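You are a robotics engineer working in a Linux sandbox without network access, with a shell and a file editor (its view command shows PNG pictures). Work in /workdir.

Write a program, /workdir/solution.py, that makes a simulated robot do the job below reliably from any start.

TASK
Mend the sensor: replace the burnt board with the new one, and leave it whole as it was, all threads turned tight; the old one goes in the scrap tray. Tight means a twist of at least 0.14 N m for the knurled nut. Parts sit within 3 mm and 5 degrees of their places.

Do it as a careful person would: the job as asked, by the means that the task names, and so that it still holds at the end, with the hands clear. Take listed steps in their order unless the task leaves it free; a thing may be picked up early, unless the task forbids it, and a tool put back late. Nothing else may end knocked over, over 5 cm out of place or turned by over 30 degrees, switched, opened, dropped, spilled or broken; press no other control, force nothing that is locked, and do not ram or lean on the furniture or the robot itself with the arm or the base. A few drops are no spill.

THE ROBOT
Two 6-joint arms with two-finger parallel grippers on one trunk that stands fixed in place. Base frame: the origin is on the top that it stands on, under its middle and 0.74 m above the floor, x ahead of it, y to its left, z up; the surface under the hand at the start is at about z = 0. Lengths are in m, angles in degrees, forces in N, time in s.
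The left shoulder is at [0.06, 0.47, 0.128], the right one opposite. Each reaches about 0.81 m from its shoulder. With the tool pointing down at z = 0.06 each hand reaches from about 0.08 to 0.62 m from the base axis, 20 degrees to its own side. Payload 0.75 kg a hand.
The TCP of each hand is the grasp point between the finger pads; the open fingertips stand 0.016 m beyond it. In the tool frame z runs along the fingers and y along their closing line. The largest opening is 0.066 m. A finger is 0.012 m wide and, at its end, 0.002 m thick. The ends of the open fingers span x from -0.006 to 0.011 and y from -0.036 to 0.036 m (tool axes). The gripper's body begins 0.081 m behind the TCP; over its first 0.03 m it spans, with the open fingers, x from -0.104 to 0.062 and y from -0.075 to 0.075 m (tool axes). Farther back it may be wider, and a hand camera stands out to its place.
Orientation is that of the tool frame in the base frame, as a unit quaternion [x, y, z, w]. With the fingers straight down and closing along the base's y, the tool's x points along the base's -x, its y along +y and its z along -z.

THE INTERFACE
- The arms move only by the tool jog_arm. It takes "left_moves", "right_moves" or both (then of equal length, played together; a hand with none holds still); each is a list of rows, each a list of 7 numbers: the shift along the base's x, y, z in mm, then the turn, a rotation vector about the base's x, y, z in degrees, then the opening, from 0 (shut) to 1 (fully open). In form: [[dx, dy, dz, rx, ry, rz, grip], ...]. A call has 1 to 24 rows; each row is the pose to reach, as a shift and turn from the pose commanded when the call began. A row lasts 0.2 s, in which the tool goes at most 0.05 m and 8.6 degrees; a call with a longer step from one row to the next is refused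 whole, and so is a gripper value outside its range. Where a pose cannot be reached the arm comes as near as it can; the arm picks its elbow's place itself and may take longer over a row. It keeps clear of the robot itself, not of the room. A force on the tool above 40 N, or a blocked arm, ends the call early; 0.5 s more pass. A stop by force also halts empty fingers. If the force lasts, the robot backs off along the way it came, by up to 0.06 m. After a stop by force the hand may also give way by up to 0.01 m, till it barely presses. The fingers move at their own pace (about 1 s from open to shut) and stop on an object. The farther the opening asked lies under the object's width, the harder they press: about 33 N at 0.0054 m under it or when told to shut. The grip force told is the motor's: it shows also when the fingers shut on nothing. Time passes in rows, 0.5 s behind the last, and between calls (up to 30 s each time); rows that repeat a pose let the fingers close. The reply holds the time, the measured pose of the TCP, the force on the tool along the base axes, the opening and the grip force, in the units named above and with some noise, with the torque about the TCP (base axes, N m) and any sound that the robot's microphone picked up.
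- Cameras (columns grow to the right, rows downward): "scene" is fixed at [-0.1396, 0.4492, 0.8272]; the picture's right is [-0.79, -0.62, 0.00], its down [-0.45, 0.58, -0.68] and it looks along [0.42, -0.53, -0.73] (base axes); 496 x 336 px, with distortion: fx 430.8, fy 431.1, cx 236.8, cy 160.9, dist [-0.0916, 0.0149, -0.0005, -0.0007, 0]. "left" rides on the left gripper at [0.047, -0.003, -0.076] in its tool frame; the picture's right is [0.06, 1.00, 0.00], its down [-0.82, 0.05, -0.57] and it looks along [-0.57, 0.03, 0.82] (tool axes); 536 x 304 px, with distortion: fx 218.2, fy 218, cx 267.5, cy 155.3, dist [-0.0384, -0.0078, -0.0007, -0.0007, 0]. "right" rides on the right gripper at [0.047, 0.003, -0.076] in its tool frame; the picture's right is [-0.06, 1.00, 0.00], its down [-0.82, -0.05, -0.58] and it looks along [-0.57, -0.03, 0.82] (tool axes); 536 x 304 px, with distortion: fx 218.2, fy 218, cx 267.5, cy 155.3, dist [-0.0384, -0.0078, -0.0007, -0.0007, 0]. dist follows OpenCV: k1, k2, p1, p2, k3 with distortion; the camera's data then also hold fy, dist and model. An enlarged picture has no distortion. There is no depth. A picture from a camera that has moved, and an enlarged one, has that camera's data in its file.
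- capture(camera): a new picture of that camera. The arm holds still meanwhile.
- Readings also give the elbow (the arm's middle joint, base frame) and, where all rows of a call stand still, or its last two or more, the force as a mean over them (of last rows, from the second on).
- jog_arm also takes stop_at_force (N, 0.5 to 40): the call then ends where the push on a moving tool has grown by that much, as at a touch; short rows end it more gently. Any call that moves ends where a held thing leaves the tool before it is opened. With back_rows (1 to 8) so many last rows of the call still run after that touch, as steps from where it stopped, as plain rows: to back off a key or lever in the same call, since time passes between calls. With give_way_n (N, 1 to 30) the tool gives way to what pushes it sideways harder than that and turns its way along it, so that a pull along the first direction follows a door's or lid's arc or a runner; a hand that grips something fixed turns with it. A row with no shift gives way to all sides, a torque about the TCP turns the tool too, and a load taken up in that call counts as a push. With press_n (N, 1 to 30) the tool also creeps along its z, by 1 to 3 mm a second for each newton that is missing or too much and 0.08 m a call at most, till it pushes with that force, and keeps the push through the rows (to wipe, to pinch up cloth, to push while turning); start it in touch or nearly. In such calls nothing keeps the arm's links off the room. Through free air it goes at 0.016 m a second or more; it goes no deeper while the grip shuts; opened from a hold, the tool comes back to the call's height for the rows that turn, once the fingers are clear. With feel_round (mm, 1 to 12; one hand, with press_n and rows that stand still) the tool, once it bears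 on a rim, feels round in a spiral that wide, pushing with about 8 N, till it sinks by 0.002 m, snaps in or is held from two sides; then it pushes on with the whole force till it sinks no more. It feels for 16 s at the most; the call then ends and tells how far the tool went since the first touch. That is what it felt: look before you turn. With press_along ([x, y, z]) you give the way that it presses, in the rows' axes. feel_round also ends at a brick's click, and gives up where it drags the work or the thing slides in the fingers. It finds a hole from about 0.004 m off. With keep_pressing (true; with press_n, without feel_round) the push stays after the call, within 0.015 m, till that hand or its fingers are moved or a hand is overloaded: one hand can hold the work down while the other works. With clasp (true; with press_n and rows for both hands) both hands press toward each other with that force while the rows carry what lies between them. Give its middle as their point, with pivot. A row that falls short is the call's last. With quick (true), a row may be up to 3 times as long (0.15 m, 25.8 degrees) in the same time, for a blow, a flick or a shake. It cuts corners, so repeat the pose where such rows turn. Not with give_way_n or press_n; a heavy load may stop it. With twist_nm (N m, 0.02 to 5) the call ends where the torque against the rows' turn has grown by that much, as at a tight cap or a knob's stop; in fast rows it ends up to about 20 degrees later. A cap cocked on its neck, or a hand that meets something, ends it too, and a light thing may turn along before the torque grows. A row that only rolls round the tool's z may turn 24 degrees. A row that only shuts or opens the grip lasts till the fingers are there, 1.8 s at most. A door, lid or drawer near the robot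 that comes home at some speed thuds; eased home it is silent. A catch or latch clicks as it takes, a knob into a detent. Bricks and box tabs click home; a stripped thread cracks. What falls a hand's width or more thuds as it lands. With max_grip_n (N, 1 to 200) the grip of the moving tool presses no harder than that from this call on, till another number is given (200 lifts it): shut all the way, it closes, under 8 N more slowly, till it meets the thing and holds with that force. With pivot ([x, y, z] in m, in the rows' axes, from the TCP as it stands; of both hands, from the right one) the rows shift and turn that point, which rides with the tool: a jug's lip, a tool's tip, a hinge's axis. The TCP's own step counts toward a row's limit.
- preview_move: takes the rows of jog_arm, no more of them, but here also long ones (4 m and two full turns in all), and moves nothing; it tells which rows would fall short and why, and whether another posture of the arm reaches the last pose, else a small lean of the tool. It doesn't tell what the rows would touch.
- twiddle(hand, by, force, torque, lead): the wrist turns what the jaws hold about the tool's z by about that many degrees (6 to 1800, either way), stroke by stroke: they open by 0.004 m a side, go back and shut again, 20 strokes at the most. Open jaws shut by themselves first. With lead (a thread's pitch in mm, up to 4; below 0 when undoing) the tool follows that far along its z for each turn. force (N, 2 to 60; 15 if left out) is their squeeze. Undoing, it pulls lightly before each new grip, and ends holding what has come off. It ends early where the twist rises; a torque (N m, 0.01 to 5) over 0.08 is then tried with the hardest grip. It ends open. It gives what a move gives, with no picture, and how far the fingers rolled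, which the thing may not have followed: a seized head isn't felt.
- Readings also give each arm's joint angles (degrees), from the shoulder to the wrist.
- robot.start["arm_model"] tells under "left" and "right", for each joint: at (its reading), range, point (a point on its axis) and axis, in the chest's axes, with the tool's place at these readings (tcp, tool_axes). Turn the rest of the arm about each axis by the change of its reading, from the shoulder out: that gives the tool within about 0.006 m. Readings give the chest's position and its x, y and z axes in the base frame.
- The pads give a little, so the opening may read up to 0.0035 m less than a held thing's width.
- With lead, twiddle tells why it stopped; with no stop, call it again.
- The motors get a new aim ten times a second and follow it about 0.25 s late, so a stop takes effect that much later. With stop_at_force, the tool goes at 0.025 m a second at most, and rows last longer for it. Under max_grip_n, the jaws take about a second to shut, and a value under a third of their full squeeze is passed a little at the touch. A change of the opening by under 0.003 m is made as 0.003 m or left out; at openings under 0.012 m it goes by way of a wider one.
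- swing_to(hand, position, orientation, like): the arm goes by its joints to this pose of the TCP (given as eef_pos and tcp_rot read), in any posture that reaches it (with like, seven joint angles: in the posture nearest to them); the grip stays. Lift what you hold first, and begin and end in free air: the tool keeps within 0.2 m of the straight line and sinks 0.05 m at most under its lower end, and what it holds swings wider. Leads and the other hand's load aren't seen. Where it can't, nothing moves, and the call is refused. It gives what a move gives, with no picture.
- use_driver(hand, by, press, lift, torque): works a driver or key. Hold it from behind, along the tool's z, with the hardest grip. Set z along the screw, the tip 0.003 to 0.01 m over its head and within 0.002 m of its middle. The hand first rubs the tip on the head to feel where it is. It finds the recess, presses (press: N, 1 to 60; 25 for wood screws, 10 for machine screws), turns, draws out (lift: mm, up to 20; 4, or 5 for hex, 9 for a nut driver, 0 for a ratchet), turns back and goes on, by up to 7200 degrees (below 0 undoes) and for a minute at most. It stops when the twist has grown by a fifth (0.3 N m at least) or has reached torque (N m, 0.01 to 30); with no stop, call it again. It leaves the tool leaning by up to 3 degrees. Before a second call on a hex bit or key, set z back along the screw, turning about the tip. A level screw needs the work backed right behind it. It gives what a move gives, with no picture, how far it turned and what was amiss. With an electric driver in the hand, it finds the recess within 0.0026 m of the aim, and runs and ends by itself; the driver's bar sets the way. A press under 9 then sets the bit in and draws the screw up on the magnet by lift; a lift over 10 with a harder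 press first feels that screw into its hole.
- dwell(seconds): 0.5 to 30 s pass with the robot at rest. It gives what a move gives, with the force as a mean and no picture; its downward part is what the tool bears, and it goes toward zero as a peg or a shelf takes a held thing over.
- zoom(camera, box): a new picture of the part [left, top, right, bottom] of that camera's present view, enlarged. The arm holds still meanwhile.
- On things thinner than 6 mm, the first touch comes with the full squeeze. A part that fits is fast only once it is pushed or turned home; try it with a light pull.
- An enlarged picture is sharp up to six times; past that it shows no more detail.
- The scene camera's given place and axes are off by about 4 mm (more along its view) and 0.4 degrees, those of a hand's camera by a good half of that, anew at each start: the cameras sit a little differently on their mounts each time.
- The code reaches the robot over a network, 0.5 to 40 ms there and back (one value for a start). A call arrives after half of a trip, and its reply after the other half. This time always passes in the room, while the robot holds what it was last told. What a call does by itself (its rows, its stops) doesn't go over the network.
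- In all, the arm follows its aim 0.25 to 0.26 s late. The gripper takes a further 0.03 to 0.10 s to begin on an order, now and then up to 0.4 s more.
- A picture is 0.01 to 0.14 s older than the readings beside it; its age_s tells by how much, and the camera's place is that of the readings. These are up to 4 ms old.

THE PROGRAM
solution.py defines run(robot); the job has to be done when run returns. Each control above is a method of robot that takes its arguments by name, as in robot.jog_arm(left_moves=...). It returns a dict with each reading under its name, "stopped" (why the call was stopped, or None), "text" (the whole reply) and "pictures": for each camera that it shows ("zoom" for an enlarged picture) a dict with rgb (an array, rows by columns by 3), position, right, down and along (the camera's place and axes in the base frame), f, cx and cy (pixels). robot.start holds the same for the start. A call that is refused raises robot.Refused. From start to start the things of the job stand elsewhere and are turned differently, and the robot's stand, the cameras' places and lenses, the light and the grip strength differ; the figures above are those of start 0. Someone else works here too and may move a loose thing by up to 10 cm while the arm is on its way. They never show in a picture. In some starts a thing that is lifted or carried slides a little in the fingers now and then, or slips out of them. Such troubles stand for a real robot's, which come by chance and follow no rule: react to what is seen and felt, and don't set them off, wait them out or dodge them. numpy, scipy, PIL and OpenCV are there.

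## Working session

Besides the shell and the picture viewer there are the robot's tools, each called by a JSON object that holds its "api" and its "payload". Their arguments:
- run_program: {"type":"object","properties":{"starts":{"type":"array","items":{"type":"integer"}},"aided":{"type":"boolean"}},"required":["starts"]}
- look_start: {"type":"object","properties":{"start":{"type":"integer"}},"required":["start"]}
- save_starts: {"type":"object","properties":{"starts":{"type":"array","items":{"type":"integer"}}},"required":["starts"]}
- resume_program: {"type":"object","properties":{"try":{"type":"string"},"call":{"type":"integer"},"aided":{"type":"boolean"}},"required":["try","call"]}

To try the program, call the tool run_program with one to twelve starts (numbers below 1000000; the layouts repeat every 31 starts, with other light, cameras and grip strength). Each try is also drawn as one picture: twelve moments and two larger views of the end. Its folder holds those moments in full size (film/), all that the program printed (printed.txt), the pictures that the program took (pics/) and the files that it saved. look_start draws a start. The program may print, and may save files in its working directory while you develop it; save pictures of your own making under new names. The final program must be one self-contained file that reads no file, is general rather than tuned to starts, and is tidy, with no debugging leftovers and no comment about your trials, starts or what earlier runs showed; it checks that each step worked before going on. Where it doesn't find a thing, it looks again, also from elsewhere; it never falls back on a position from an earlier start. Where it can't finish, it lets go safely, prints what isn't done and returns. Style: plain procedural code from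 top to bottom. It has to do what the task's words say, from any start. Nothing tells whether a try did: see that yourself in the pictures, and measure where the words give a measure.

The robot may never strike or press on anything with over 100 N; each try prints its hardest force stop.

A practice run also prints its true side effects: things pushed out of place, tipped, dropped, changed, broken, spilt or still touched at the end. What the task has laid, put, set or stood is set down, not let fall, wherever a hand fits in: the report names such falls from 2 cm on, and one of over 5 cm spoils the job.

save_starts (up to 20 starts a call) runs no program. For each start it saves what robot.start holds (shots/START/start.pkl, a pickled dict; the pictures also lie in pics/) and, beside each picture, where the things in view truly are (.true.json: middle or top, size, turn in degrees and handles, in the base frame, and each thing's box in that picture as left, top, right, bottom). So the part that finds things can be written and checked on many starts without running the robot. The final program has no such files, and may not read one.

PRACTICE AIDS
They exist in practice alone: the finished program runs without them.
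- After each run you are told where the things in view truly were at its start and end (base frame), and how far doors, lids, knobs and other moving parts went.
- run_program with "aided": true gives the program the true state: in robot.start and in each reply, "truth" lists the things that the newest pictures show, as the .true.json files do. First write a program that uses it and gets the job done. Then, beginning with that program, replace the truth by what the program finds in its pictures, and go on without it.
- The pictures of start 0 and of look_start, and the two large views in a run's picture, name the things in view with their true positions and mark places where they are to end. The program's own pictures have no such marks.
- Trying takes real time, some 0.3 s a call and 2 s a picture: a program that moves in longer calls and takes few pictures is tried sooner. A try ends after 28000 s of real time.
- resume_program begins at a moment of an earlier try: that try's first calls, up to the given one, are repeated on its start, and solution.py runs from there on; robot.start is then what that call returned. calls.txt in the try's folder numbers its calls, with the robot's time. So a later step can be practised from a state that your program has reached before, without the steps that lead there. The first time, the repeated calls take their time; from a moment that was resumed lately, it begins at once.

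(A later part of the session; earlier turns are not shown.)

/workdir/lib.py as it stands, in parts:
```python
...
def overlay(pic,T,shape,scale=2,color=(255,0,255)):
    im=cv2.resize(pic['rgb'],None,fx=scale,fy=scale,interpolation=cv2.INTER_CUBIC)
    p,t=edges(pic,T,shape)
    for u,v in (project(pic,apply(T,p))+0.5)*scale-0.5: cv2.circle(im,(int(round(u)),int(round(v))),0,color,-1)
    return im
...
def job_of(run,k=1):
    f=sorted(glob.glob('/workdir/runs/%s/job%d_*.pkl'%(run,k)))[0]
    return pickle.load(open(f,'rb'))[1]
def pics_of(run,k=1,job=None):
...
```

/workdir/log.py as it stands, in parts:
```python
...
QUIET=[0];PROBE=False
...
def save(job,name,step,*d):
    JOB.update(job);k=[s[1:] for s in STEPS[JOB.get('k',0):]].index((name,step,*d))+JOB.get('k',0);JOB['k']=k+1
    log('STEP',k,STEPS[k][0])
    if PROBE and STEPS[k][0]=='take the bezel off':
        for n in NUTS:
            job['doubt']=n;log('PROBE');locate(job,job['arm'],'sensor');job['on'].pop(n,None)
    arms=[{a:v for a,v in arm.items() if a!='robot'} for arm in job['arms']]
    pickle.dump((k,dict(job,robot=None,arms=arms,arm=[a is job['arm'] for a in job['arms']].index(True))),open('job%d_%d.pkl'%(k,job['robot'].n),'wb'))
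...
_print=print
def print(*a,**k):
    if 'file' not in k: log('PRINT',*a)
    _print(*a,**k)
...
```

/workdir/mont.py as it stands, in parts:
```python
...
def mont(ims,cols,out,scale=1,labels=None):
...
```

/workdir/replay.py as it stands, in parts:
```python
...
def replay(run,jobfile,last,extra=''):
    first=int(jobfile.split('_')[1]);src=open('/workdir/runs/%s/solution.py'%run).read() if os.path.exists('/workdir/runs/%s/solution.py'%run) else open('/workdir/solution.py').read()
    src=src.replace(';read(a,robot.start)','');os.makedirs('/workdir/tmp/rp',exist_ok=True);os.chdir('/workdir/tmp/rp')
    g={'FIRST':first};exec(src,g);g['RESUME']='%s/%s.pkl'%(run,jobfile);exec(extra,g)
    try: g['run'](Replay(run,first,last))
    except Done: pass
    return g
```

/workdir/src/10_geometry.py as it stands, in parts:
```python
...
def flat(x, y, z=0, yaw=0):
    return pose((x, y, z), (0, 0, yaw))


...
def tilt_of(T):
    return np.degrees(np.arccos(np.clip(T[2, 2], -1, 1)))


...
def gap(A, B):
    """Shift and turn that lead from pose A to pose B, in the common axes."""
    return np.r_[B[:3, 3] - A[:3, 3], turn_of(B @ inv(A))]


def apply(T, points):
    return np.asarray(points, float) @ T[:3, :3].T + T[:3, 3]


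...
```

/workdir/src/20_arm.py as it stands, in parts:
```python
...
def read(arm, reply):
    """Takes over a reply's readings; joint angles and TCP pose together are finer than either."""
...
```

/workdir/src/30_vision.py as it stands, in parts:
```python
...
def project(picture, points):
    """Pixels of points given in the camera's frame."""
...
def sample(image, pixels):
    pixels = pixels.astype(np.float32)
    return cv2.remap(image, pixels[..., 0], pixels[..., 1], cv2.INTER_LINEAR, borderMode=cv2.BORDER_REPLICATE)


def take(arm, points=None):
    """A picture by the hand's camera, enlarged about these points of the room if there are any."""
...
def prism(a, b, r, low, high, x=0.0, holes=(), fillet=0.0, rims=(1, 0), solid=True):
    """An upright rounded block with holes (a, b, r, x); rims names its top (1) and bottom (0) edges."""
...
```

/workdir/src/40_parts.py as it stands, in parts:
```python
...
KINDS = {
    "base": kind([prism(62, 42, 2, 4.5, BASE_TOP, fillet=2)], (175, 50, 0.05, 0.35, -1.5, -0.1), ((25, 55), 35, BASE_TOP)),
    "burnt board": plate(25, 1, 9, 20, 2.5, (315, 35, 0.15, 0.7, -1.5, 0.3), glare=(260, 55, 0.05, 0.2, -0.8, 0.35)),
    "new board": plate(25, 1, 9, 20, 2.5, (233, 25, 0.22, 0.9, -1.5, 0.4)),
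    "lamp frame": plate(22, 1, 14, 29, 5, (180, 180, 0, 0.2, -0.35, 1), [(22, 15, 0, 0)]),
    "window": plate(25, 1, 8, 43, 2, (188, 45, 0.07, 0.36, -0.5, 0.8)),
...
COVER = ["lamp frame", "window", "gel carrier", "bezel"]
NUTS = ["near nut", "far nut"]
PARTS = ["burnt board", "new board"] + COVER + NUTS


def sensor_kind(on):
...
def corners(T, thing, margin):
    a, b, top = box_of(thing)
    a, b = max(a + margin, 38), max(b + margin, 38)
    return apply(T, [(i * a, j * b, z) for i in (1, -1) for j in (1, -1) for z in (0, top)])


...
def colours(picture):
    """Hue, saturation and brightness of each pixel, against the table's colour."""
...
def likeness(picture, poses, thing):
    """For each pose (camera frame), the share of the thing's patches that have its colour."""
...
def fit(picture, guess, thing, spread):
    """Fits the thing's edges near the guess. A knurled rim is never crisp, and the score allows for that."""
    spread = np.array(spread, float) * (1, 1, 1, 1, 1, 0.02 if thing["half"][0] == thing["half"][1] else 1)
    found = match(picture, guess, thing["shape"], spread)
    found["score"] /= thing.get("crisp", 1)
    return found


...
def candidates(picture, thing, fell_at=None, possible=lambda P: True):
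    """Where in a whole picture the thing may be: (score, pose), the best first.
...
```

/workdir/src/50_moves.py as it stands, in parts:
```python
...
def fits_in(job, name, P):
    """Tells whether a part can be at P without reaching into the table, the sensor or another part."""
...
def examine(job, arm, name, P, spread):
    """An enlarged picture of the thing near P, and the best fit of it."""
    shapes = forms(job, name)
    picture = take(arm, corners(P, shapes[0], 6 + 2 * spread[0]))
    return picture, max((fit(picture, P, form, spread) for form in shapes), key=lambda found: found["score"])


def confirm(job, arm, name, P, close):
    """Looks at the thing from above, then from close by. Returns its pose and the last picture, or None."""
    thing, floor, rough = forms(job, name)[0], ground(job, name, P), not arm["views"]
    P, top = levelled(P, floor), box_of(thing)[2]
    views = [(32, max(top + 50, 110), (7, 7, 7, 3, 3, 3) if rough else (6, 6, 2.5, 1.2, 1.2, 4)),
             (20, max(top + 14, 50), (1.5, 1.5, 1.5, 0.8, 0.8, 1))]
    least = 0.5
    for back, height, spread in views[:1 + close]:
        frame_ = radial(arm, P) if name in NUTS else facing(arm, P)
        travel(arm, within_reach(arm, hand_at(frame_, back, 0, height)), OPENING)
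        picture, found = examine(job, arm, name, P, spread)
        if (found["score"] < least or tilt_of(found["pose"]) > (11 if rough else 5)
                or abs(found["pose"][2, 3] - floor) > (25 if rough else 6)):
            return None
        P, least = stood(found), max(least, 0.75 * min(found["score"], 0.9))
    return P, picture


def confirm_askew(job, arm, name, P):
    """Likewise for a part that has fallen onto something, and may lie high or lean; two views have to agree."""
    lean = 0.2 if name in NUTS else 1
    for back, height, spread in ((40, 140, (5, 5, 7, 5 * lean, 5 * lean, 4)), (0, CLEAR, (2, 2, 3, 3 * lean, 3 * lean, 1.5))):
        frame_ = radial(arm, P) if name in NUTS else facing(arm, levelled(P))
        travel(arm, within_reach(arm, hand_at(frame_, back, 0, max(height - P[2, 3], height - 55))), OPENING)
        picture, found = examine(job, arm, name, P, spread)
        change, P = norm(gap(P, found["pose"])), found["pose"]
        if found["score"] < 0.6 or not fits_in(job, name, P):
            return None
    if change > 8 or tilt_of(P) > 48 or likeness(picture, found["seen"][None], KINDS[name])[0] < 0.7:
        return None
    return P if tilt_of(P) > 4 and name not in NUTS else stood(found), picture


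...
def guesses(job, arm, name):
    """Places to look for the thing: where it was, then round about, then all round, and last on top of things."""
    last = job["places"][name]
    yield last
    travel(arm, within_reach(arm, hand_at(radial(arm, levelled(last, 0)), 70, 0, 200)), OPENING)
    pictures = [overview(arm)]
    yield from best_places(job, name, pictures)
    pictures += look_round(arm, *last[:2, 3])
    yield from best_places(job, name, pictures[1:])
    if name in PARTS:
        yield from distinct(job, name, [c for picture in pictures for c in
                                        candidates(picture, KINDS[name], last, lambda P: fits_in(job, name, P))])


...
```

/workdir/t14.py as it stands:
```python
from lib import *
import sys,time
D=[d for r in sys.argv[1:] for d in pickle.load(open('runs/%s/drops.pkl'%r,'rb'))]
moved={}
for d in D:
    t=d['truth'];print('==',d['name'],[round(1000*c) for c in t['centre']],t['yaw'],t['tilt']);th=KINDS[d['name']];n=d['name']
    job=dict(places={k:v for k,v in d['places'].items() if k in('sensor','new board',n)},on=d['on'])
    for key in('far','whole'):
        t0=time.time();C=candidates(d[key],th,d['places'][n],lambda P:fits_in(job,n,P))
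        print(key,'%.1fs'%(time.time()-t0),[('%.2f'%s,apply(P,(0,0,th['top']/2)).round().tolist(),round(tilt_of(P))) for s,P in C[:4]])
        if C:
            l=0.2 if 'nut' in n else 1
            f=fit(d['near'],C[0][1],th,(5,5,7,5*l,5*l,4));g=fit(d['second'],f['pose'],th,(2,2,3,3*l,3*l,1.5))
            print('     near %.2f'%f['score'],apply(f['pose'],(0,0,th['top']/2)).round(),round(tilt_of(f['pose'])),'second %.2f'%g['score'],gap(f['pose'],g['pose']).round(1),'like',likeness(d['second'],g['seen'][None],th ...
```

```bash
cd /workdir; cat runs/029_start17/log.txt; ls runs/029_start17/pics
```

```text
[2 378]    rec 0.73 n268 (-0.4 0.1 -0.0 0.1 0.5 0.1) tilt 0.6
[4 380]    rec 0.83 n264 (-0.1 -0.3 -0.0 -0.0 0.4 0.0) tilt 0.4
[4 380]  located left window (178.8 39.9 -0.0 135.5) [(180, 42, 0, -45.0, 0)]  2
[6 382]   settle True (-0.5 -1.0 2.0 0.0 -0.0 0.1)
[7 383]   go z2 (-0.6 1.7 0.2 0.0 0.2 0.1) F(0.0 -2.5 3.4) Tz-0.01 w65.9 
[8 384]   settle True (0.4 -0.4 -0.6 -0.6 0.1 0.0)
[10 386]   shut window (179.2 43.7 16.8) F(1.2 -3.4 -0.2) Tz0.01 w48.9 
[11 387]   go z16 (-0.7 2.1 -3.7 0.4 0.1 0.0) F(0.6 -1.2 -6.4) Tz0.01 w48.9 
[15 394] DROP window ('sensor', 12, -57, 18, 100) [([176, 122, 15], -154.0, 26)]
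[15 394] PRINT Trying again: dropped
[18 396]    rec 0.76 n755 (-0.6 0.9 0.2 0.2 0.9 0.1) tilt 0.9
[18 396]    rec 0.62 n579 (-1.4 2.5 -6.7 1.3 1.7 0.0) tilt 2.1
[20 397]    rec 0.75 n753 (-0.3 -0.4 0.3 -0.0 0.1 -0.1) tilt 0.1
[20 397]    rec 0.55 n578 (-0.6 1.2 -5.4 1.1 0.6 -0.0) tilt 1.3
[20 397]    rec 0.48 n264 (0.6 2.7 -6.5 0.3 -1.2 0.3) tilt 1.2
[20 397]  located left sensor (132.7 167.5 0.5 26.4) [(133, 170, 0, -154.0, 0)] {} 2
[23 399]    rec 0.56 n325 (-1.9 -6.2 -8.8 -1.2 0.1 -18.6) tilt 1.2
[25 402]    cand [('0.61', '(138.3 161.4)')]
[27 406]    rec 0.60 n264 (-12.5 4.4 -15.6 -0.7 -3.2 0.4) tilt 3.2
[36 414]    cand [('0.69', '(123.4 175.7)'), ('0.46', '(93.3 167.7)')]
[36 414]    cand [('0.52', '(116.5 167.0)'), ('0.42', '(139.9 178.4)'), ('0.31', '(173.0 119.1)')]
[36 414]    cand [('0.63', '(123.4 172.5)'), ('0.54', '(129.3 181.1)'), ('0.30', '(175.5 119.5)')]
[39 426]    rec 0.44 n265 (-0.4 -13.5 3.1 0.1 0.1 -1.2) tilt 0.1
[39 426]    cand [('0.69', '(131.7 165.9)'), ('0.69', '(132.0 165.7)'), ('0.67', '(132.0 165.3)'), ('0.35', '(172.3 125.3)'), ('0.35', '(172.4 125.3)'), ('0.34', '(172.1 124.0)')]
[39 426]    cand [('0.67', '(138.6 163.2)'), ('0.64', '(140.7 167.3)'), ('0.36', '(174.8 121.7)')]
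[39 426]    cand [('0.59', '(142.2 172.8)'), ('0.55', '(139.9 166.4)'), ('0.43', '(173.0 121.1)'), ('0.43', '(173.0 121.4)'), ('0.39', '(175.0 119.7)')]
[39 426]    cand [('0.41', '(175.0 119.9)')]
[41 438]    rec 0.68 n241 (-4.0 1.1 -27.8 1.3 12.0 -0.4) tilt 12.8
[41 438]  askew window None [(176, 122, 0, -154.0, 26)]
[41 438] LOST window
317_zoom.json
317_zoom.png
319_zoom.json
319_zoom.png
321_zoom.json
321_zoom.png
332_scene.json
332_scene.png
335_zoom.json
335_zoom.png
337_zoom.json
337_zoom.png
340_zoom.json
340_zoom.png
342_left.json
342_left.png
344_zoom.json
344_zoom.png
347_left.json
347_left.png
349_left.json
349_left.png
351_left.json
351_left.png
354_left.json
354_left.png
357_zoom.json
357_zoom.png
360_zoom.json
360_zoom.png
```

```bash
cd /workdir && cat mont.py | head -30; cat lib.py; python3 - <<'E'
from PIL import Image
ims=[Image.open('/workdir/runs/029_start17/pics/%s.png'%n).convert('RGB').resize((804,456)) for n in('342_left','347_left','349_left','351_left','354_left','360_zoom')]
M=Image.new('RGB',(1608,456*3))
for i,im in enumerate(ims): M.paste(im,(804*(i%2),456*(i//2)))
M.save('/workdir/m.png')
E
```

```text
import sys,numpy as np
from PIL import Image,ImageDraw
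def mont(ims,cols,out,scale=1,labels=None):
    ims=[Image.open(i).convert('RGB') if isinstance(i,str) else Image.fromarray(i) for i in ims]
    if scale!=1: ims=[i.resize((int(i.width*scale),int(i.height*scale)),Image.LANCZOS) for i in ims]
    w=max(i.width for i in ims);h=max(i.height for i in ims)
    rows=(len(ims)+cols-1)//cols
    M=Image.new('RGB',(w*cols,h*rows))
    for k,i in enumerate(ims):
        if labels: ImageDraw.Draw(i).text((3,3),str(labels[k]),fill=(255,255,0))
        M.paste(i,((k%cols)*w,(k//cols)*h))
    M.save(out)
if __name__=='__main__':
    f=sys.argv[4:]
    mont(f,int(sys.argv[2]),sys.argv[1],float(sys.argv[3]),[x.split('/')[-1] for x in f])
import glob
exec(''.join(open(f).read() for f in sorted(glob.glob('/workdir/src/[1-8]*.py'))))
np.set_printoptions(precision=2,suppress=True,linewidth=220)
class Fake:
    def __init__(s,start): s.start=start
def ik(arm,C,q):
    q=q.copy()
    for _ in range(30):
        T,J=forward(arm,q);m=gap(T,C);st=np.linalg.solve(J.T@J+1e-4*np.eye(6),J.T@m);q+=st*min(1,15/abs(st).max())
    return q
import pickle,rr
from mont import mont
def pictures_of(run,state,first=None):
    arm=pickle.load(open('/workdir/runs/'+state+'.pkl','rb'))[0]
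    out={}
    for k,(n,kw,rep) in enumerate(rr.load(run)):
        if isinstance(rep,str): continue
        if arm['side']+'_eef_pos' in rep: read(arm,rep)
        if n in('zoom','capture'):
            p=rr.pic(rep);p.update(pose=camera(arm),q=arm['q'],mount=arm['mount'],width=arm['width'],held=None,tool=tool(arm),truth=rep.get('truth'));out[k]=p
    return arm,out
def overlay(pic,T,shape,scale=2,color=(255,0,255)):
    im=cv2.resize(pic['rgb'],None,fx=scale,fy=scale,interpolation=cv2.INTER_CUBIC)
    p,t=edges(pic,T,shape)
    for u,v in (project(pic,apply(T,p))+0.5)*scale-0.5: cv2.circle(im,(int(round(u)),int(round(v))),0,color,-1)
    return im
def topview(pic,T,z,a=55,b=32,s=10):
    X,Y=np.meshgrid(np.arange(-a,a,1/s),np.arange(-b,b,1/s))
    im=sample(pic['rgb'],project(pic,apply(T,np.stack([X,Y,0*X+z],-1))))
    for x in range(-50,51,10): 
        for y in range(-30,31,5): cv2.drawMarker(im,(int((x+a)*s),int((y+b)*s)),(255,0,255),cv2.MARKER_CROSS,5)
    return im
def job_of(run,k=1):
    f=sorted(glob.glob('/workdir/runs/%s/job%d_*.pkl'%(run,k)))[0]
    return pickle.load(open(f,'rb'))[1]
def pics_of(run,k=1,job=None):
    job=job or job_of(run,k);out={}
    for n,(name,kw,rep) in enumerate(rr.load(run)):
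        if isinstance(rep,str): continue
        for arm in job['arms']:
            if arm['side']+'_eef_pos' in rep: read(arm,rep)
        if name in('zoom','capture'):
            arm=job['arms'][kw['camera']=='right']
            p=rr.pic(rep);p.update(pose=camera(arm),q=arm['q'],mount=arm['mount'],width=arm['width'],held=None,tool=tool(arm),truth=rep.get('truth'),table=arm['table'],side=arm['side']);out[n]=p
    return job,out
def shrunk(p,k):
    q={a:b for a,b in p.items() if a not in('maps','colours')}
    q['rgb']=cv2.resize(p['rgb'],None,fx=k,fy=k,interpolation=cv2.INTER_AREA);q['f']=p['f']*k;q['cx']=(p['cx']+.5)*k-.5;q['cy']=(p['cy']+.5)*k-.5
    if 'fy' in q:q['fy']=p['fy']*k
    return q
```

View /workdir/m.png

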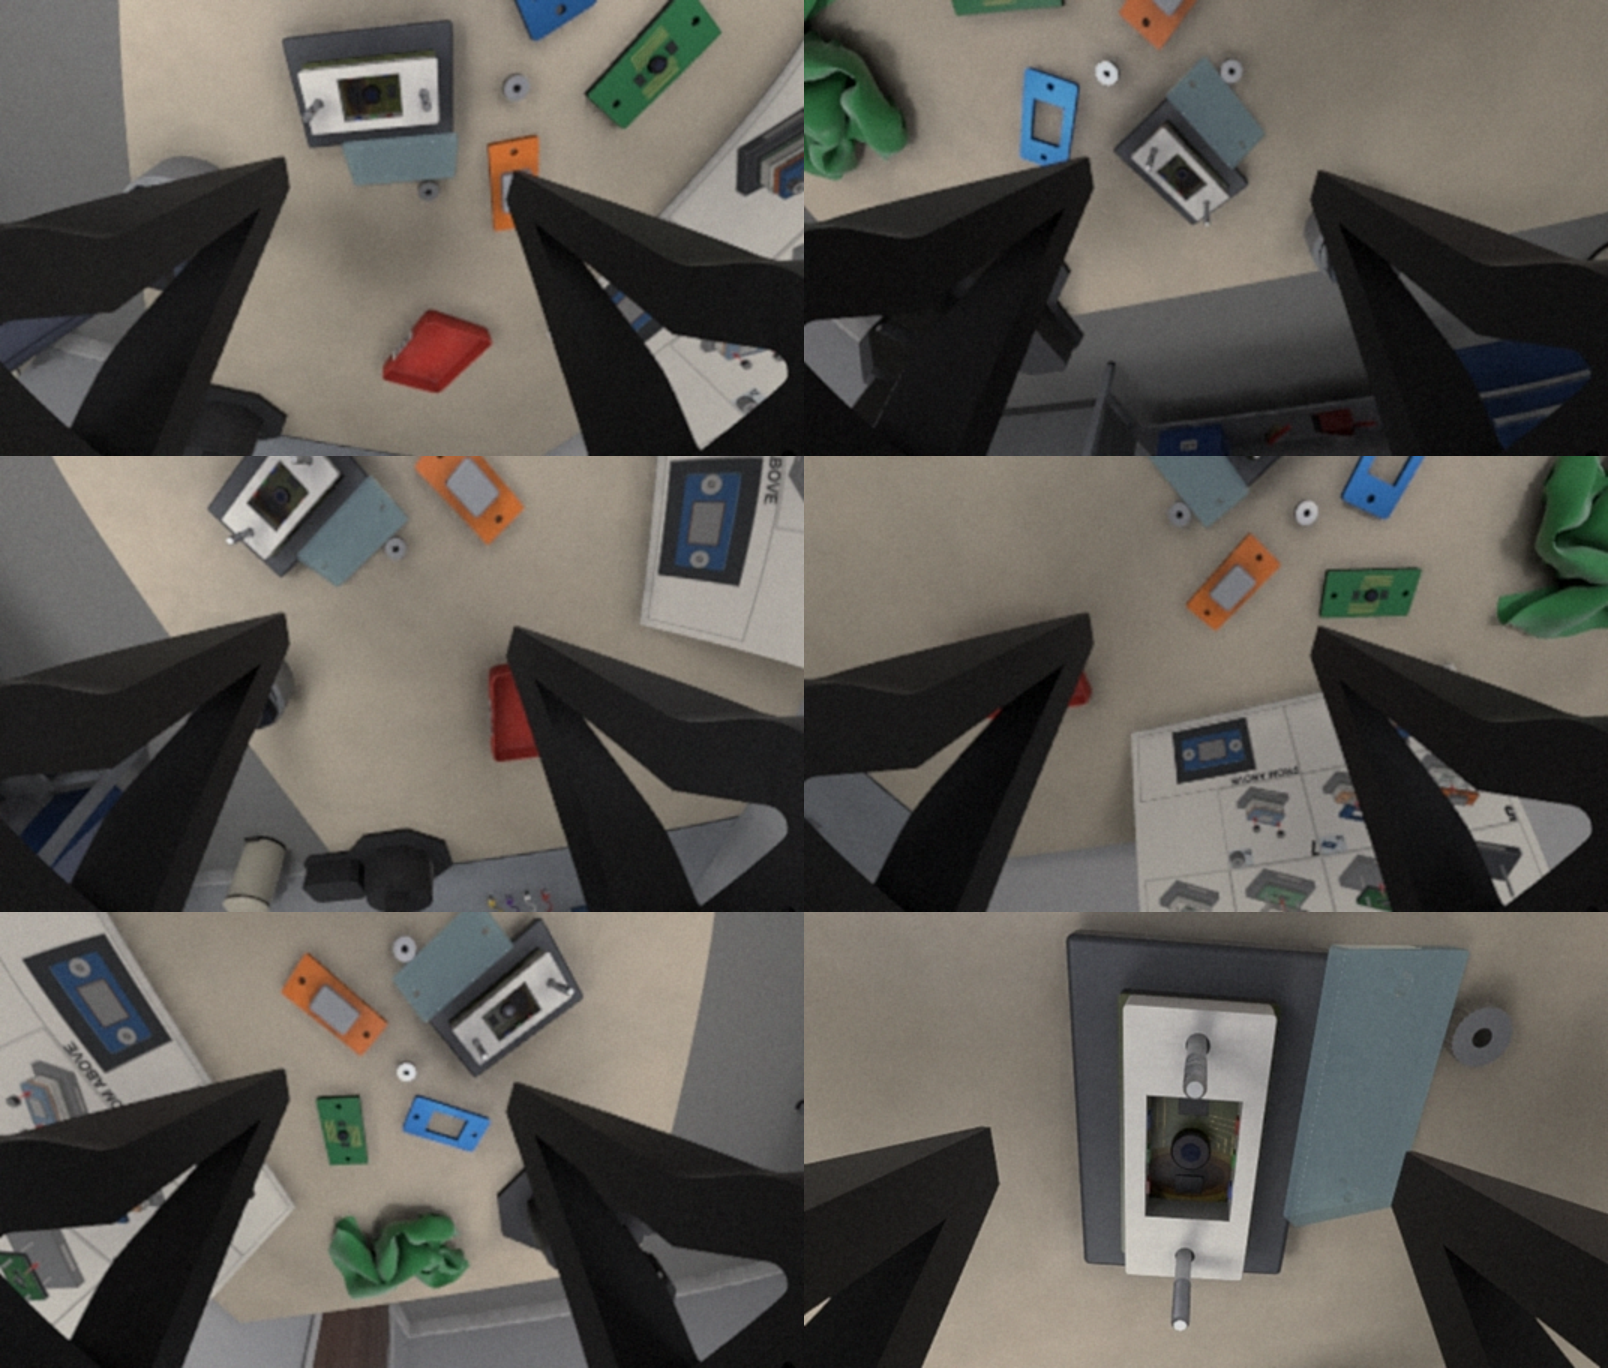

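```bash
cd /workdir && cat > t16.py <<'E'
from lib import *
job=job_of('022_start17',6);job,P=pics_of('029_start17',job=job)
th=KINDS['window'];job['places']['sensor']=flat(132.7,167.5,0.5,26.4)
last=flat(170,125,0,40)
for k,p in P.items():
    if p['side']!='left' or p.get('dist') is None: continue
    C=candidates(p,th,last,lambda Q:fits_in(job,'window',Q))
    print(k,[('%.2f'%s,apply(Q,(0,0,4)).round().tolist(),round(tilt_of(Q)),likeness(p,(inv(p['pose'])@Q)[None],th)[0]) for s,Q in C[:6]])
    for s,Q in C:
        if Q[0,3]>160: best=Q
    for nm,pt in(('win',(176,122,18)),('lamp',(133+30*0.9,168+30*0.44,43))):
        print('   ',nm,sample(colours(p),project(p,apply(inv(p['pose']),[pt]))[None])[0,0])
p=P[max(P)];f=fit(p,best,th,(5,5,7,5,5,4));print(f['score'],apply(f['pose'],(0,0,4)),tilt_of(f['pose']),likeness(p,f['seen'][None],th))
mont([overlay(p,f['seen'],th['shape'])],1,'m.png')
E
python3 t16.py; python3 t15.py
```

```text
15 []
    win [147.69   0.06   0.4 ]
    lamp [158.85   0.2   -0.91]
25 [('0.48', [129.0, 188.0, 76.0], 2, np.float64(0.625)), ('0.35', [173.0, 124.0, 21.0], 19, np.float64(1.0)), ('0.35', [173.0, 124.0, 21.0], 19, np.float64(1.0)), ('0.34', [172.0, 123.0, 19.0], 18, np.float64(1.0)), ('0.32', [128.0, 188.0, 89.0], 15, np.float64(0.375))]
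    win [-177.72    0.19   -0.07]
    lamp [151.74   0.06   0.42]
30 [('0.36', [175.0, 121.0, 14.0], 15, np.float64(1.0)), ('0.35', [176.0, 121.0, 16.0], 18, np.float64(1.0))]
    win [-176.35    0.2    -0.21]
    lamp [157.04   0.06   0.15]
32 [('0.43', [174.0, 120.0, 9.0], 13, np.float64(1.0)), ('0.43', [174.0, 121.0, 11.0], 15, np.float64(1.0)), ('0.40', [176.0, 120.0, 17.0], 27, np.float64(1.0)), ('0.30', [175.0, 120.0, 20.0], 30, np.float64(1.0))]
    win [-176.26    0.2    -0.08]
    lamp [153.21   0.07   0.3 ]
34 []
    win [-172.34    0.2    -0.19]
    lamp [158.59   0.14  -0.84]
36 [('0.41', [176.0, 119.0, 14.0], 15, np.float64(0.9125))]
    win [-175.69    0.2    -0.09]
    lamp [155.56   0.06   0.28]
0.44004571437835693 [174.43 119.24   9.85] 14.767229948770492 [1.]
022_start0 lamp frame n4 [173.68   0.09]..[173.88   0.1 ] b0.32..0.49 window n2 [186.26   0.18]..[186.53   0.18] b0.01..0.09
022_start13 lamp frame n2 [171.39   0.08]..[171.79   0.08] b0.29..0.29
022_start16 lamp frame n2 [174.07   0.2 ]..[175.05   0.2 ] b0.53..0.57 window n2 [183.11   0.27]..[184.     0.27] b0.37..0.40
022_start17 lamp frame n2 [169.68   0.07]..[170.18   0.08] b0.27..0.40 window n3 [185.62   0.16]..[187.07   0.17] b-0.07..-0.03
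022_start2 window n2 [186.07   0.17]..[186.83   0.17] b-0.29..-0.28
022_start20 lamp frame n2 [193.77   0.16]..[195.95   0.18] b0.49..0.57 window n6 [194.55   0.27]..[195.54   0.27] b0.05..0.13
022_start22 lamp frame n4 [70.28  0.06]..[171.35   0.08] b-0.53..0.34 window n6 [184.79   0.08]..[262.54   0.18] b-0.40..-0.27
022_start23 lamp frame n2 [184.21   0.12]..[186.34   0.12] b0.24..0.27 window n2 [191.9    0.19]..[193.06   0.2 ] b-0.03..0.00
022_start25 lamp frame n2 [175.32   0.08]..[175.79   0.08] b0.35..0.38
022_start29 lamp frame n2 [167.83   0.1 ]..[168.48   0.11] b0.09..0.16 window n2 [183.71   0.17]..[184.09   0.18] b-0.10..-0.02
021_start1 lamp frame n2 [188.58   0.15]..[188.96   0.16] b0.35..0.36 window n2 [193.46   0.23]..[194.21   0.24] b0.00..0.03
021_start5 lamp frame n2 [172.44   0.09]..[174.66   0.09] b0.31..0.31 window n4 [185.56   0.16]..[186.66   0.16] b-0.10..-0.08
```

View /workdir/m.png

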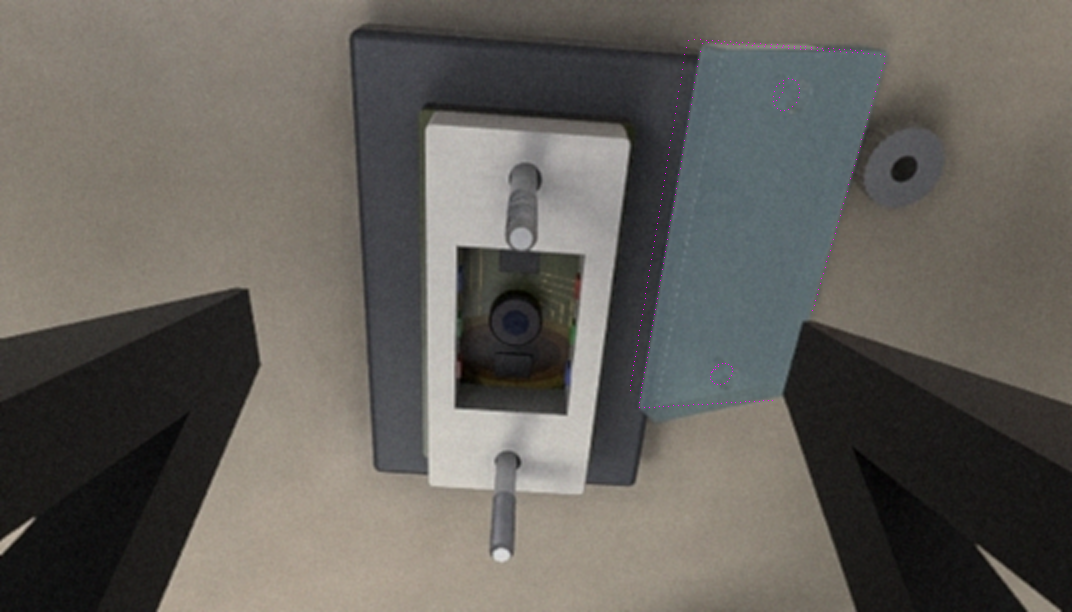

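```bash
cd /workdir && cat replay.py; cat rr.py
```

```text
# usage: replay(run, jobfile, srcfile, hooks) re-executes the dev build against recorded replies
import sys,pickle,rr,cv2,os,numpy as np
class Done(Exception): pass
class Replay:
    class Refused(Exception): pass
    def __init__(s,run,first,last):
        s.R=rr.load(run);s.k=first;s.last=last;s.start=s.fix(s.R[first][2])
    def fix(s,rep):
        rep=dict(rep);rep['pictures']={k:dict(v,rgb=cv2.imdecode(v['rgb'],1)) for k,v in rep.get('pictures',{}).items()};return rep
    def __getattr__(s,name):
        def call(**kw):
            s.k+=1
            if s.k>s.last: raise Done()
            n,kw0,rep=s.R[s.k]
            assert n==name,(s.k,n,name)
            if isinstance(rep,str): raise s.Refused(rep)
            return s.fix(rep)
        return call
def replay(run,jobfile,last,extra=''):
    first=int(jobfile.split('_')[1]);src=open('/workdir/runs/%s/solution.py'%run).read() if os.path.exists('/workdir/runs/%s/solution.py'%run) else open('/workdir/solution.py').read()
    src=src.replace(';read(a,robot.start)','');os.makedirs('/workdir/tmp/rp',exist_ok=True);os.chdir('/workdir/tmp/rp')
    g={'FIRST':first};exec(src,g);g['RESUME']='%s/%s.pkl'%(run,jobfile);exec(extra,g)
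    try: g['run'](Replay(run,first,last))
    except Done: pass
    return g
import pickle,sys,numpy as np,cv2
np.set_printoptions(precision=2,suppress=True,linewidth=220)
def load(run):
    f=open('/workdir/runs/%s/rec.pkl'%run,'rb');out=[]
    while True:
        try: out.append(pickle.load(f))
        except Exception: break
    return out
def pic(rep):
    p=dict(list(rep['pictures'].values())[0]);p['rgb']=cv2.imdecode(p['rgb'],1);return p
if __name__=='__main__':
    R=load(sys.argv[1]);a,b=int(sys.argv[2]),int(sys.argv[3])
    for k,(n,kw,rep) in list(enumerate(R))[a:b+1]:
        h='left' if 'left_moves' in kw or kw.get('hand')=='left' or n=='start' else 'right'
        if isinstance(rep,str) or h+'_eef_pos' not in rep: print(k,n,rep if isinstance(rep,str) else '');continue
        rows=np.array(kw.get(h+'_moves',[[0]]))
        print(k,h[0],len(rows),rows[-1],np.array(rep[h+'_eef_pos'])*1000,np.array(rep[h+'_joint angles'])[[0,1,3,4,5,6]],rep[h+'_wrist_force'],[l for l in rep['text'].split('\n') if not l.startswith(('left_','right_','chest','time_s'))])
```

```bash
cd /workdir && cat > t17.py <<'E'
from replay import *
import glob
extra='''
_fit0=fit
SIL=dict(KINDS['window'],shape=[prism(48,25,1,0,8,fillet=0.2)])
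def fit(picture,guess,thing,spread):
    r=_fit0(picture,guess,thing,spread)
    if thing is KINDS['window'] and not QUIET[0]:
        s=_fit0(picture,guess,SIL,spread)
        _print('   held' if picture.get('of_held') else '   free','%.2f n%d | %.2f n%d'%(r['score'],r['points'],s['score'],s['points']),gap(np.eye(4),inv(r['pose'])@s['pose']).round(1),'from guess',gap(np.eye(4),inv(guess)@r['pose']).round(1))
    return r
'''
for run in sys.argv[1:]:
    a=glob.glob('/workdir/runs/%s/job10_*'%run);b=glob.glob('/workdir/runs/%s/job11_*'%run)
    if not b: continue
    print(run)
    replay(run,os.path.basename(a[0])[:-4],int(b[0].split('_')[-1][:-4]),extra)
E
python3 t17.py 022_start0 022_start13 022_start16 022_start17 022_start20 022_start22 022_start23 022_start25 022_start29 2>&1 | tail -70
```

```text
022_start0
   free 0.68 n268 | 0.84 n180 [-1.  -0.  -0.4 -0.1 -1.5  0.1] from guess [ 0.2  0.1  2.9 -0.   0.3  0.1]
   free 0.70 n264 | 0.87 n180 [-0.9 -0.1  0.5  0.1 -1.9 -0.2] from guess [-0.4 -0.9 -0.3 -0.   0.2  0. ]
   held 0.66 n240 | 0.80 n159 [-0.   0.   0.1 -0.  -0.1 -0. ] from guess [-0.5  0.1  0.2  0.1 -0.1  0.1]
   held 0.74 n240 | 0.84 n159 [ 0.   0.   0.1  0.   0.  -0. ] from guess [-0.1  0.  -0.   0.1 -0.1 -0. ]
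   free 0.71 n265 | 0.79 n180 [-1.1  0.  -0.1 -0.1 -1.2 -0. ] from guess [ 0.4 -0.4  0.9 -0.2 -0.7  0.2]
022_start13
   free 0.85 n266 | 0.91 n180 [ 0.1 -0.   0.6  0.  -0.5 -0. ] from guess [-0.1 -0.1  1.8 -0.  -0.8 -0.1]
   free 0.85 n264 | 0.92 n180 [ 0.1 -0.   0.4  0.  -0.3 -0. ] from guess [ 0.3  0.8 -0.8 -0.1 -0.6 -0. ]
   held 0.80 n213 | 0.91 n160 [ 0.  -0.   0.1  0.1 -0.  -0. ] from guess [-0.1  0.2 -0.8 -0.  -0.8  0. ]
   held 0.81 n213 | 0.92 n160 [ 0.  -0.   0.1  0.  -0.  -0. ] from guess [ 0.1 -0.   0.1 -0.1 -0.7 -0.1]
   held 0.80 n213 | 0.90 n160 [ 0.   0.   0.1  0.1 -0.  -0. ] from guess [-0.1  0.  -0.2  0.   0.1  0.1]
   held 0.80 n213 | 0.91 n160 [ 0.   0.   0.1  0.  -0.  -0. ] from guess [ 0.  -0.   0.1 -0.  -0.  -0. ]
   held 0.80 n213 | 0.91 n160 [ 0.  -0.   0.2  0.  -0.1 -0. ] from guess [-0.  0. -0. -0.  0.  0.]
   held 0.81 n213 | 0.91 n160 [ 0.   0.   0.1 -0.  -0.  -0. ] from guess [ 0.   0.  -0.   0.1 -0.   0. ]
   free 0.79 n264 | 0.87 n180 [ 0.8 -0.  -0.1 -0.   0.8 -0. ] from guess [-0.1  0.2 -0.1 -0.2  0.4 -0.1]
022_start16
   free 0.74 n268 | 0.87 n180 [-1.1 -0.  -0.4 -0.1 -1.7  0.1] from guess [-0.3 -0.1  1.5  0.3 -0.7 -0.1]
   free 0.83 n264 | 0.90 n180 [-0.9 -0.  -0.1 -0.1 -1.1  0. ] from guess [-0.8  0.2 -2.2  0.2 -0.1  0.1]
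   held 0.71 n239 | 0.82 n157 [ 0.1 -0.   0.2  0.   0.   0. ] from guess [ 0.   0.1  1.3 -0.1 -0.2  0.6]
   held 0.81 n239 | 0.86 n158 [-0.3 -0.   0.   0.1 -0.1 -0. ] from guess [ 0.1 -0.   0.1 -0.1 -0.   0. ]
   free 0.73 n264 | 0.87 n180 [-1.  -0.  -0.1  0.1 -1.   0. ] from guess [ 0.2 -0.7  0.4 -0.3 -0.3  0. ]
022_start17
   free 0.79 n268 | 0.84 n180 [ 0.1  0.   0.2  0.1 -0.1 -0. ] from guess [-0.5  0.1 -0.2  0.1  0.4  0.1]
   free 0.86 n264 | 0.91 n180 [ 0.  -0.   0.2  0.  -0.1 -0. ] from guess [ 0.1 -0.1  0.2 -0.1  0.4 -0.1]
   held 0.69 n241 | 0.78 n159 [-0.   0.   0.1 -0.1 -0.   0. ] from guess [ 0.  -0.   0.4  0.1  0.2  0.1]
   held 0.69 n241 | 0.75 n161 [-0.2 -0.6 -1.5  0.4  2.1 -0.7] from guess [ 0.1  0.  -0.  -0.  -0.2 -0. ]
   held 0.66 n242 | 0.77 n160 [ 0.   0.   0.1 -0.1 -0.   0. ] from guess [-0.1  0.   0.  -0.  -0.1  0. ]
   held 0.74 n241 | 0.80 n159 [ 0.  -0.   0.1  0.1 -0.  -0. ] from guess [ 0.3  0.   0.1 -0.   0.1  0. ]
   free 0.71 n264 | 0.87 n180 [-0.9 -0.  -0.1  0.1 -0.9 -0. ] from guess [ 0.2 -0.3  0.7 -0.1 -0.4  0.1]
022_start20
   free 0.87 n268 | 0.93 n180 [ 0.1  0.   0.4 -0.1 -0.3  0. ] from guess [ 0.1 -0.1 -0.5 -0.2  0.2 -0. ]
   free 0.88 n264 | 0.94 n180 [ 0.1  0.   0.2 -0.  -0.   0. ] from guess [-0.2 -0.6  0.2 -0.1  0.3  0.1]
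   held 0.81 n240 | 0.91 n158 [ 0.  -0.   0.2  0.1 -0.  -0. ] from guess [ 0.1 -0.   0.9 -0.  -0.3 -0.4]
   held 0.84 n240 | 0.92 n158 [-0.   0.   0.2  0.  -0.  -0. ] from guess [ 0.1  0.1 -0.3 -0.   0.5  0.2]
   free 0.76 n264 | 0.84 n180 [-0.8  0.  -0.2  0.  -0.9  0. ] from guess [0.9 0.1 1.4 0.  0.5 0. ]
022_start22
   free 0.70 n268 | 0.86 n180 [ 1.  -0.   0.7 -0.1  1.2 -0. ] from guess [-0.1 -0.3  0.2  0.2 -0.1  0. ]
   free 0.73 n264 | 0.85 n180 [ 0.9 -0.   0.5 -0.2  0.7  0. ] from guess [-0.6 -0.1 -0.4  0.2 -0.3  0. ]
   held 0.75 n241 | 0.84 n160 [ 0.1 -0.   0.1  0.   0.  -0. ] from guess [-0.   0.2  0.2  0.1 -0.7  0.5]
   held 0.74 n241 | 0.83 n160 [ 0.1  0.   0.1 -0.   0.1  0. ] from guess [ 0.   0.  -0.1 -0.   0.1  0. ]
   free 0.70 n265 | 0.82 n180 [ 1.1 -0.  -0.2 -0.   1.1 -0. ] from guess [-0.2  0.4  1.1  0.1  0.1  0. ]
022_start23
   free 0.74 n268 | 0.90 n180 [-1.  -0.  -0.3 -0.2 -1.5  0.1] from guess [-0.2 -0.1 -0.1 -0.2  0.2 -0.1]
   free 0.79 n263 | 0.91 n180 [-1.  -0.  -0.2 -0.1 -1.1  0.1] from guess [-0.3 -0.   0.4 -0.2  0.1  0. ]
   held 0.80 n240 | 0.90 n158 [-0.   0.   0.1 -0.2 -0.   0. ] from guess [-0.1  0.1  0.5  0.  -0.1 -0.1]
   held 0.83 n240 | 0.92 n158 [-0.   0.   0.2 -0.  -0.1  0. ] from guess [-0.   0.   0.1 -0.2  0.1  0. ]
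   free 0.77 n264 | 0.86 n180 [-1.  -0.  -0.1 -0.  -1.   0.1] from guess [ 0.1  0.1  0.9 -0.  -0.4  0.1]
022_start25
   free 0.86 n268 | 0.94 n180 [ 0.  -0.   0.3  0.  -0.2 -0. ] from guess [0.  0.2 1.7 0.  0.4 0. ]
   free 0.86 n264 | 0.95 n180 [ 0.  -0.   0.2 -0.  -0.2 -0. ] from guess [-0.1  0.3  0.4 -0.   0.1  0. ]
   held 0.84 n240 | 0.92 n159 [-0.1 -0.   0.1 -0.  -0.1 -0. ] from guess [-0.2  0.1  0.2  0.1 -0.1 -0.6]
   held 0.87 n240 | 0.91 n159 [-0.1 -0.   0.1 -0.1 -0.2 -0. ] from guess [-0.   0.   0.  -0.  -0.1  0. ]
   free 0.75 n264 | 0.87 n180 [ 1.  -0.  -0.1  0.   1.1 -0. ] from guess [-0.  -0.   0.7 -0.2  0.2  0.1]
022_start29
   free 0.83 n268 | 0.90 n180 [-1.  -0.  -0.4 -0.1 -1.5  0. ] from guess [ 0.2  0.2  1.2  0.2 -0.5 -0. ]
   free 0.88 n264 | 0.93 n180 [-0.8 -0.  -0.  -0.  -1.1  0. ] from guess [-0.3  0.5 -0.8  0.2  0.2 -0.1]
   held 0.85 n240 | 0.93 n159 [-0.1 -0.   0.2  0.  -0.3 -0. ] from guess [ 0.2  0.1 -1.8  0.3 -1.7 -0.4]
   held 0.81 n240 | 0.88 n159 [-0.1 -0.   0.1 -0.1 -0.1  0. ] from guess [ 0.1 -0.   0.1  0.1 -0.1  0. ]
   free 0.75 n264 | 0.87 n180 [-0.9 -0.  -0.1  0.2 -0.9  0. ] from guess [ 0.8 -0.2  1.3 -0.2 -0.1 -0. ]
```

```bash
cd /workdir && python3 - <<'E'
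p='src/40_parts.py';s=open(p).read()
old='''PARTS = ["burnt board", "new board"] + COVER + NUTS
'''
new='''PARTS = ["burnt board", "new board"] + COVER + NUTS
FALLEN = dict(KINDS, window=dict(KINDS["window"], shape=[prism(48, 25, 1, 0, 8, fillet=0.2)]))  # clear: only its outline shows
'''
assert old in s
s=s.replace(old,new)
open(p,'w').write(s)
p='src/50_moves.py';s=open(p).read()
old='''        picture, found = examine(job, arm, name, P, spread)
        change, P = norm(gap(P, found["pose"])), found["pose"]
'''
new='''        picture = take(arm, corners(P, thing, 16))
        found = fit(picture, P, thing, spread)
        change, P = norm(gap(P, found["pose"])), found["pose"]
'''
assert old in s
s=s.replace(old,new)
s=s.replace('''    lean = 0.2 if name in NUTS else 1
''','''    thing, lean = FALLEN[name], 0.2 if name in NUTS else 1
''')
s=s.replace('''likeness(picture, found["seen"][None], KINDS[name])[0] < 0.7''','''likeness(picture, found["seen"][None], thing)[0] < 0.7''')
s=s.replace('''candidates(picture, KINDS[name], last, lambda''','''candidates(picture, FALLEN[name], last, lambda''')
open(p,'w').write(s)
E
sed -i "s/th=KINDS\['window'\]/th=FALLEN['window']/" t16.py; python3 t16.py; sed -i "s/th=KINDS\[d/th=FALLEN[d/" t14.py; python3 t14.py 027_start17 028_start17
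```

```text
15 []
    win [147.69   0.06   0.4 ]
    lamp [158.85   0.2   -0.91]
25 [('0.49', [127.0, 188.0, 92.0], 19, np.float64(0.5)), ('0.47', [127.0, 188.0, 89.0], 16, np.float64(0.5)), ('0.44', [174.0, 121.0, 21.0], 27, np.float64(1.0)), ('0.43', [175.0, 121.0, 20.0], 27, np.float64(1.0)), ('0.42', [175.0, 120.0, 18.0], 26, np.float64(1.0)), ('0.38', [168.0, 127.0, 28.0], 19, np.float64(1.0))]
    win [-177.72    0.19   -0.07]
    lamp [151.74   0.06   0.42]
30 [('0.37', [175.0, 121.0, 13.0], 6, np.float64(1.0)), ('0.36', [176.0, 120.0, 16.0], 26, np.float64(1.0)), ('0.35', [174.0, 121.0, 12.0], 5, np.float64(1.0)), ('0.33', [178.0, 119.0, 26.0], 36, np.float64(1.0)), ('0.32', [174.0, 117.0, 26.0], 21, np.float64(1.0)), ('0.31', [176.0, 121.0, 20.0], 15, np.float64(1.0))]
    win [-176.35    0.2    -0.21]
    lamp [157.04   0.06   0.15]
32 [('0.47', [174.0, 120.0, 13.0], 24, np.float64(1.0)), ('0.47', [174.0, 120.0, 15.0], 27, np.float64(1.0)), ('0.47', [174.0, 120.0, 12.0], 24, np.float64(1.0)), ('0.44', [174.0, 119.0, 9.0], 23, np.float64(1.0)), ('0.42', [176.0, 121.0, 27.0], 32, np.float64(1.0)), ('0.42', [174.0, 121.0, 14.0], 29, np.float64(1.0))]
    win [-176.26    0.2    -0.08]
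    lamp [153.21   0.07   0.3 ]
34 [('0.31', [180.0, 124.0, 22.0], 32, np.float64(0.65))]
    win [-172.34    0.2    -0.19]
    lamp [158.59   0.14  -0.84]
36 [('0.40', [136.0, 159.0, 61.0], 20, np.float64(0.375)), ('0.39', [176.0, 119.0, 15.0], 27, np.float64(0.9125)), ('0.38', [175.0, 118.0, 15.0], 8, np.float64(0.9125)), ('0.37', [176.0, 118.0, 17.0], 12, np.float64(0.9125)), ('0.37', [176.0, 118.0, 16.0], 9, np.float64(0.9125)), ('0.37', [136.0, 160.0, 57.0], 18, np.float64(0.375))]
    win [-175.69    0.2    -0.09]
    lamp [155.56   0.06   0.28]
0.4617812931537628 [171.86 131.44  30.38] 15.58203038085417 [0.5]
== gel carrier [68, 233, 10] -172.0 0
far 2.7s [('0.75', [66.0, 231.0, 8.0], 3), ('0.72', [66.0, 231.0, 8.0], 3), ('0.71', [66.0, 230.0, 6.0], 1), ('0.69', [68.0, 232.0, 11.0], 17)]
     near 0.85 [ 66. 231.   5.] 0 second 0.87 [-0.3 -0.  -0.3 -0.3  0.   0. ] like [1.] True
whole 3.0s [('0.68', [67.0, 231.0, 6.0], 1), ('0.67', [67.0, 231.0, 6.0], 7), ('0.66', [67.0, 231.0, 6.0], 5), ('0.63', [66.0, 231.0, 5.0], 1)]
     near 0.85 [ 66. 231.   5.] 0 second 0.87 [-0.3  0.  -0.3 -0.2  0.   0. ] like [1.] True
== bezel [205, 153, 16] -124.0 30
far 2.5s [('0.61', [205.0, 149.0, 14.0], 30), ('0.54', [204.0, 151.0, 17.0], 30), ('0.51', [204.0, 152.0, 19.0], 31), ('0.50', [205.0, 149.0, 14.0], 30)]
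     near 0.79 [204. 151.  15.] 29 second 0.81 [-0.1 -0.1 -0.2 -0.3 -0.1  0.1] like [1.] True
whole 2.8s [('0.70', [204.0, 151.0, 14.0], 29), ('0.67', [204.0, 151.0, 15.0], 30), ('0.63', [204.0, 150.0, 13.0], 28), ('0.56', [204.0, 151.0, 15.0], 30)]
     near 0.79 [204. 151.  15.] 29 second 0.81 [-0.1 -0.1 -0.2 -0.3 -0.1  0.1] like [1.] True
== near nut [137, -4, 7] 93.0 180
far 0.4s [('0.85', [135.0, 2.0, 19.0], 0), ('0.52', [136.0, 18.0, 48.0], 0), ('0.30', [137.0, 29.0, 72.0], 0)]
     near 0.81 [136.  -3.  14.] 0 second 0.65 [-0.2 -0.3  0.3  0.  -0.   0. ] like [1.] True
whole 0.5s [('0.79', [135.0, -2.0, 16.0], 0), ('0.57', [134.0, 5.0, 31.0], 0)]
     near 0.82 [136.  -4.  11.] 0 second 0.63 [-0.2 -0.   1.1  0.1  0.   0. ] like [1.] True
== window [217, 71, 4] -130.0 180
far 2.5s [('0.74', [127.0, 174.0, 57.0], 18), ('0.65', [126.0, 176.0, 55.0], 6)]
     near 0.92 [136. 168.  48.] 16 second 0.83 [ 0.3 -0.6 -0.6 -0.2  0.3 -0.2] like [0.39] False
whole 2.7s [('0.51', [147.0, 162.0, 57.0], 9)]
     near 0.83 [142. 165.  53.] 7 second 0.64 [ 2.4  2.3 -4.7  2.   0.6 -1.3] like [0.3] True
== bezel [163, 118, 16] -159.0 25
far 2.7s [('0.75', [162.0, 115.0, 16.0], 25), ('0.69', [162.0, 116.0, 17.0], 25), ('0.66', [162.0, 116.0, 16.0], 24), ('0.63', [162.0, 115.0, 16.0], 24)]
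     near 0.81 [162. 116.  15.] 24 second 0.82 [ 0.   0.2  0.3  0.4 -0.2  0. ] like [1.] True
whole 2.9s [('0.71', [161.0, 116.0, 14.0], 24), ('0.65', [161.0, 116.0, 14.0], 24), ('0.63', [162.0, 116.0, 15.0], 25), ('0.44', [169.0, 125.0, 40.0], 16)]
     near 0.81 [161. 116.  14.] 23 second 0.82 [ 0.3  0.3  1.   1.  -0.4  0. ] like [1.] True
== gel carrier [79, 138, 52] 177.0 67
far 2.7s [('0.52', [86.0, 129.0, 35.0], 69), ('0.45', [96.0, 118.0, 36.0], 69)]
     near 0.36 [ 92. 104.  37.] 71 second 0.40 [0.1 0.4 1.  0.2 4.7 1.1] like [0.] True
whole 2.0s [('0.50', [81.0, 139.0, 51.0], 67)]
     near 0.87 [ 81. 139.  51.] 67 second 0.84 [ 0.7 -0.1 -0.2 -0.1  0.1 -0. ] like [0.88] True
== window [114, 231, 14] -154.0 25
far 2.4s [('0.71', [122.0, 184.0, 70.0], 15), ('0.66', [126.0, 178.0, 58.0], 11), ('0.56', [127.0, 187.0, 70.0], 20), ('0.46', [112.0, 229.0, 17.0], 23)]
     near 0.69 [134. 176.  57.] 16 second 0.69 [-1.2 -3.4 -2.6  4.6  1.8  0.8] like [0.62] True
whole 2.4s [('0.48', [114.0, 229.0, 16.0], 25), ('0.48', [137.0, 174.0, 56.0], 11), ('0.47', [134.0, 173.0, 45.0], 1), ('0.46', [135.0, 174.0, 56.0], 12)]
     near 0.86 [114. 229.  16.] 25 second 0.86 [-0.2  0.  -0.  -0.1 -0.1 -0. ] like [1.] True
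```

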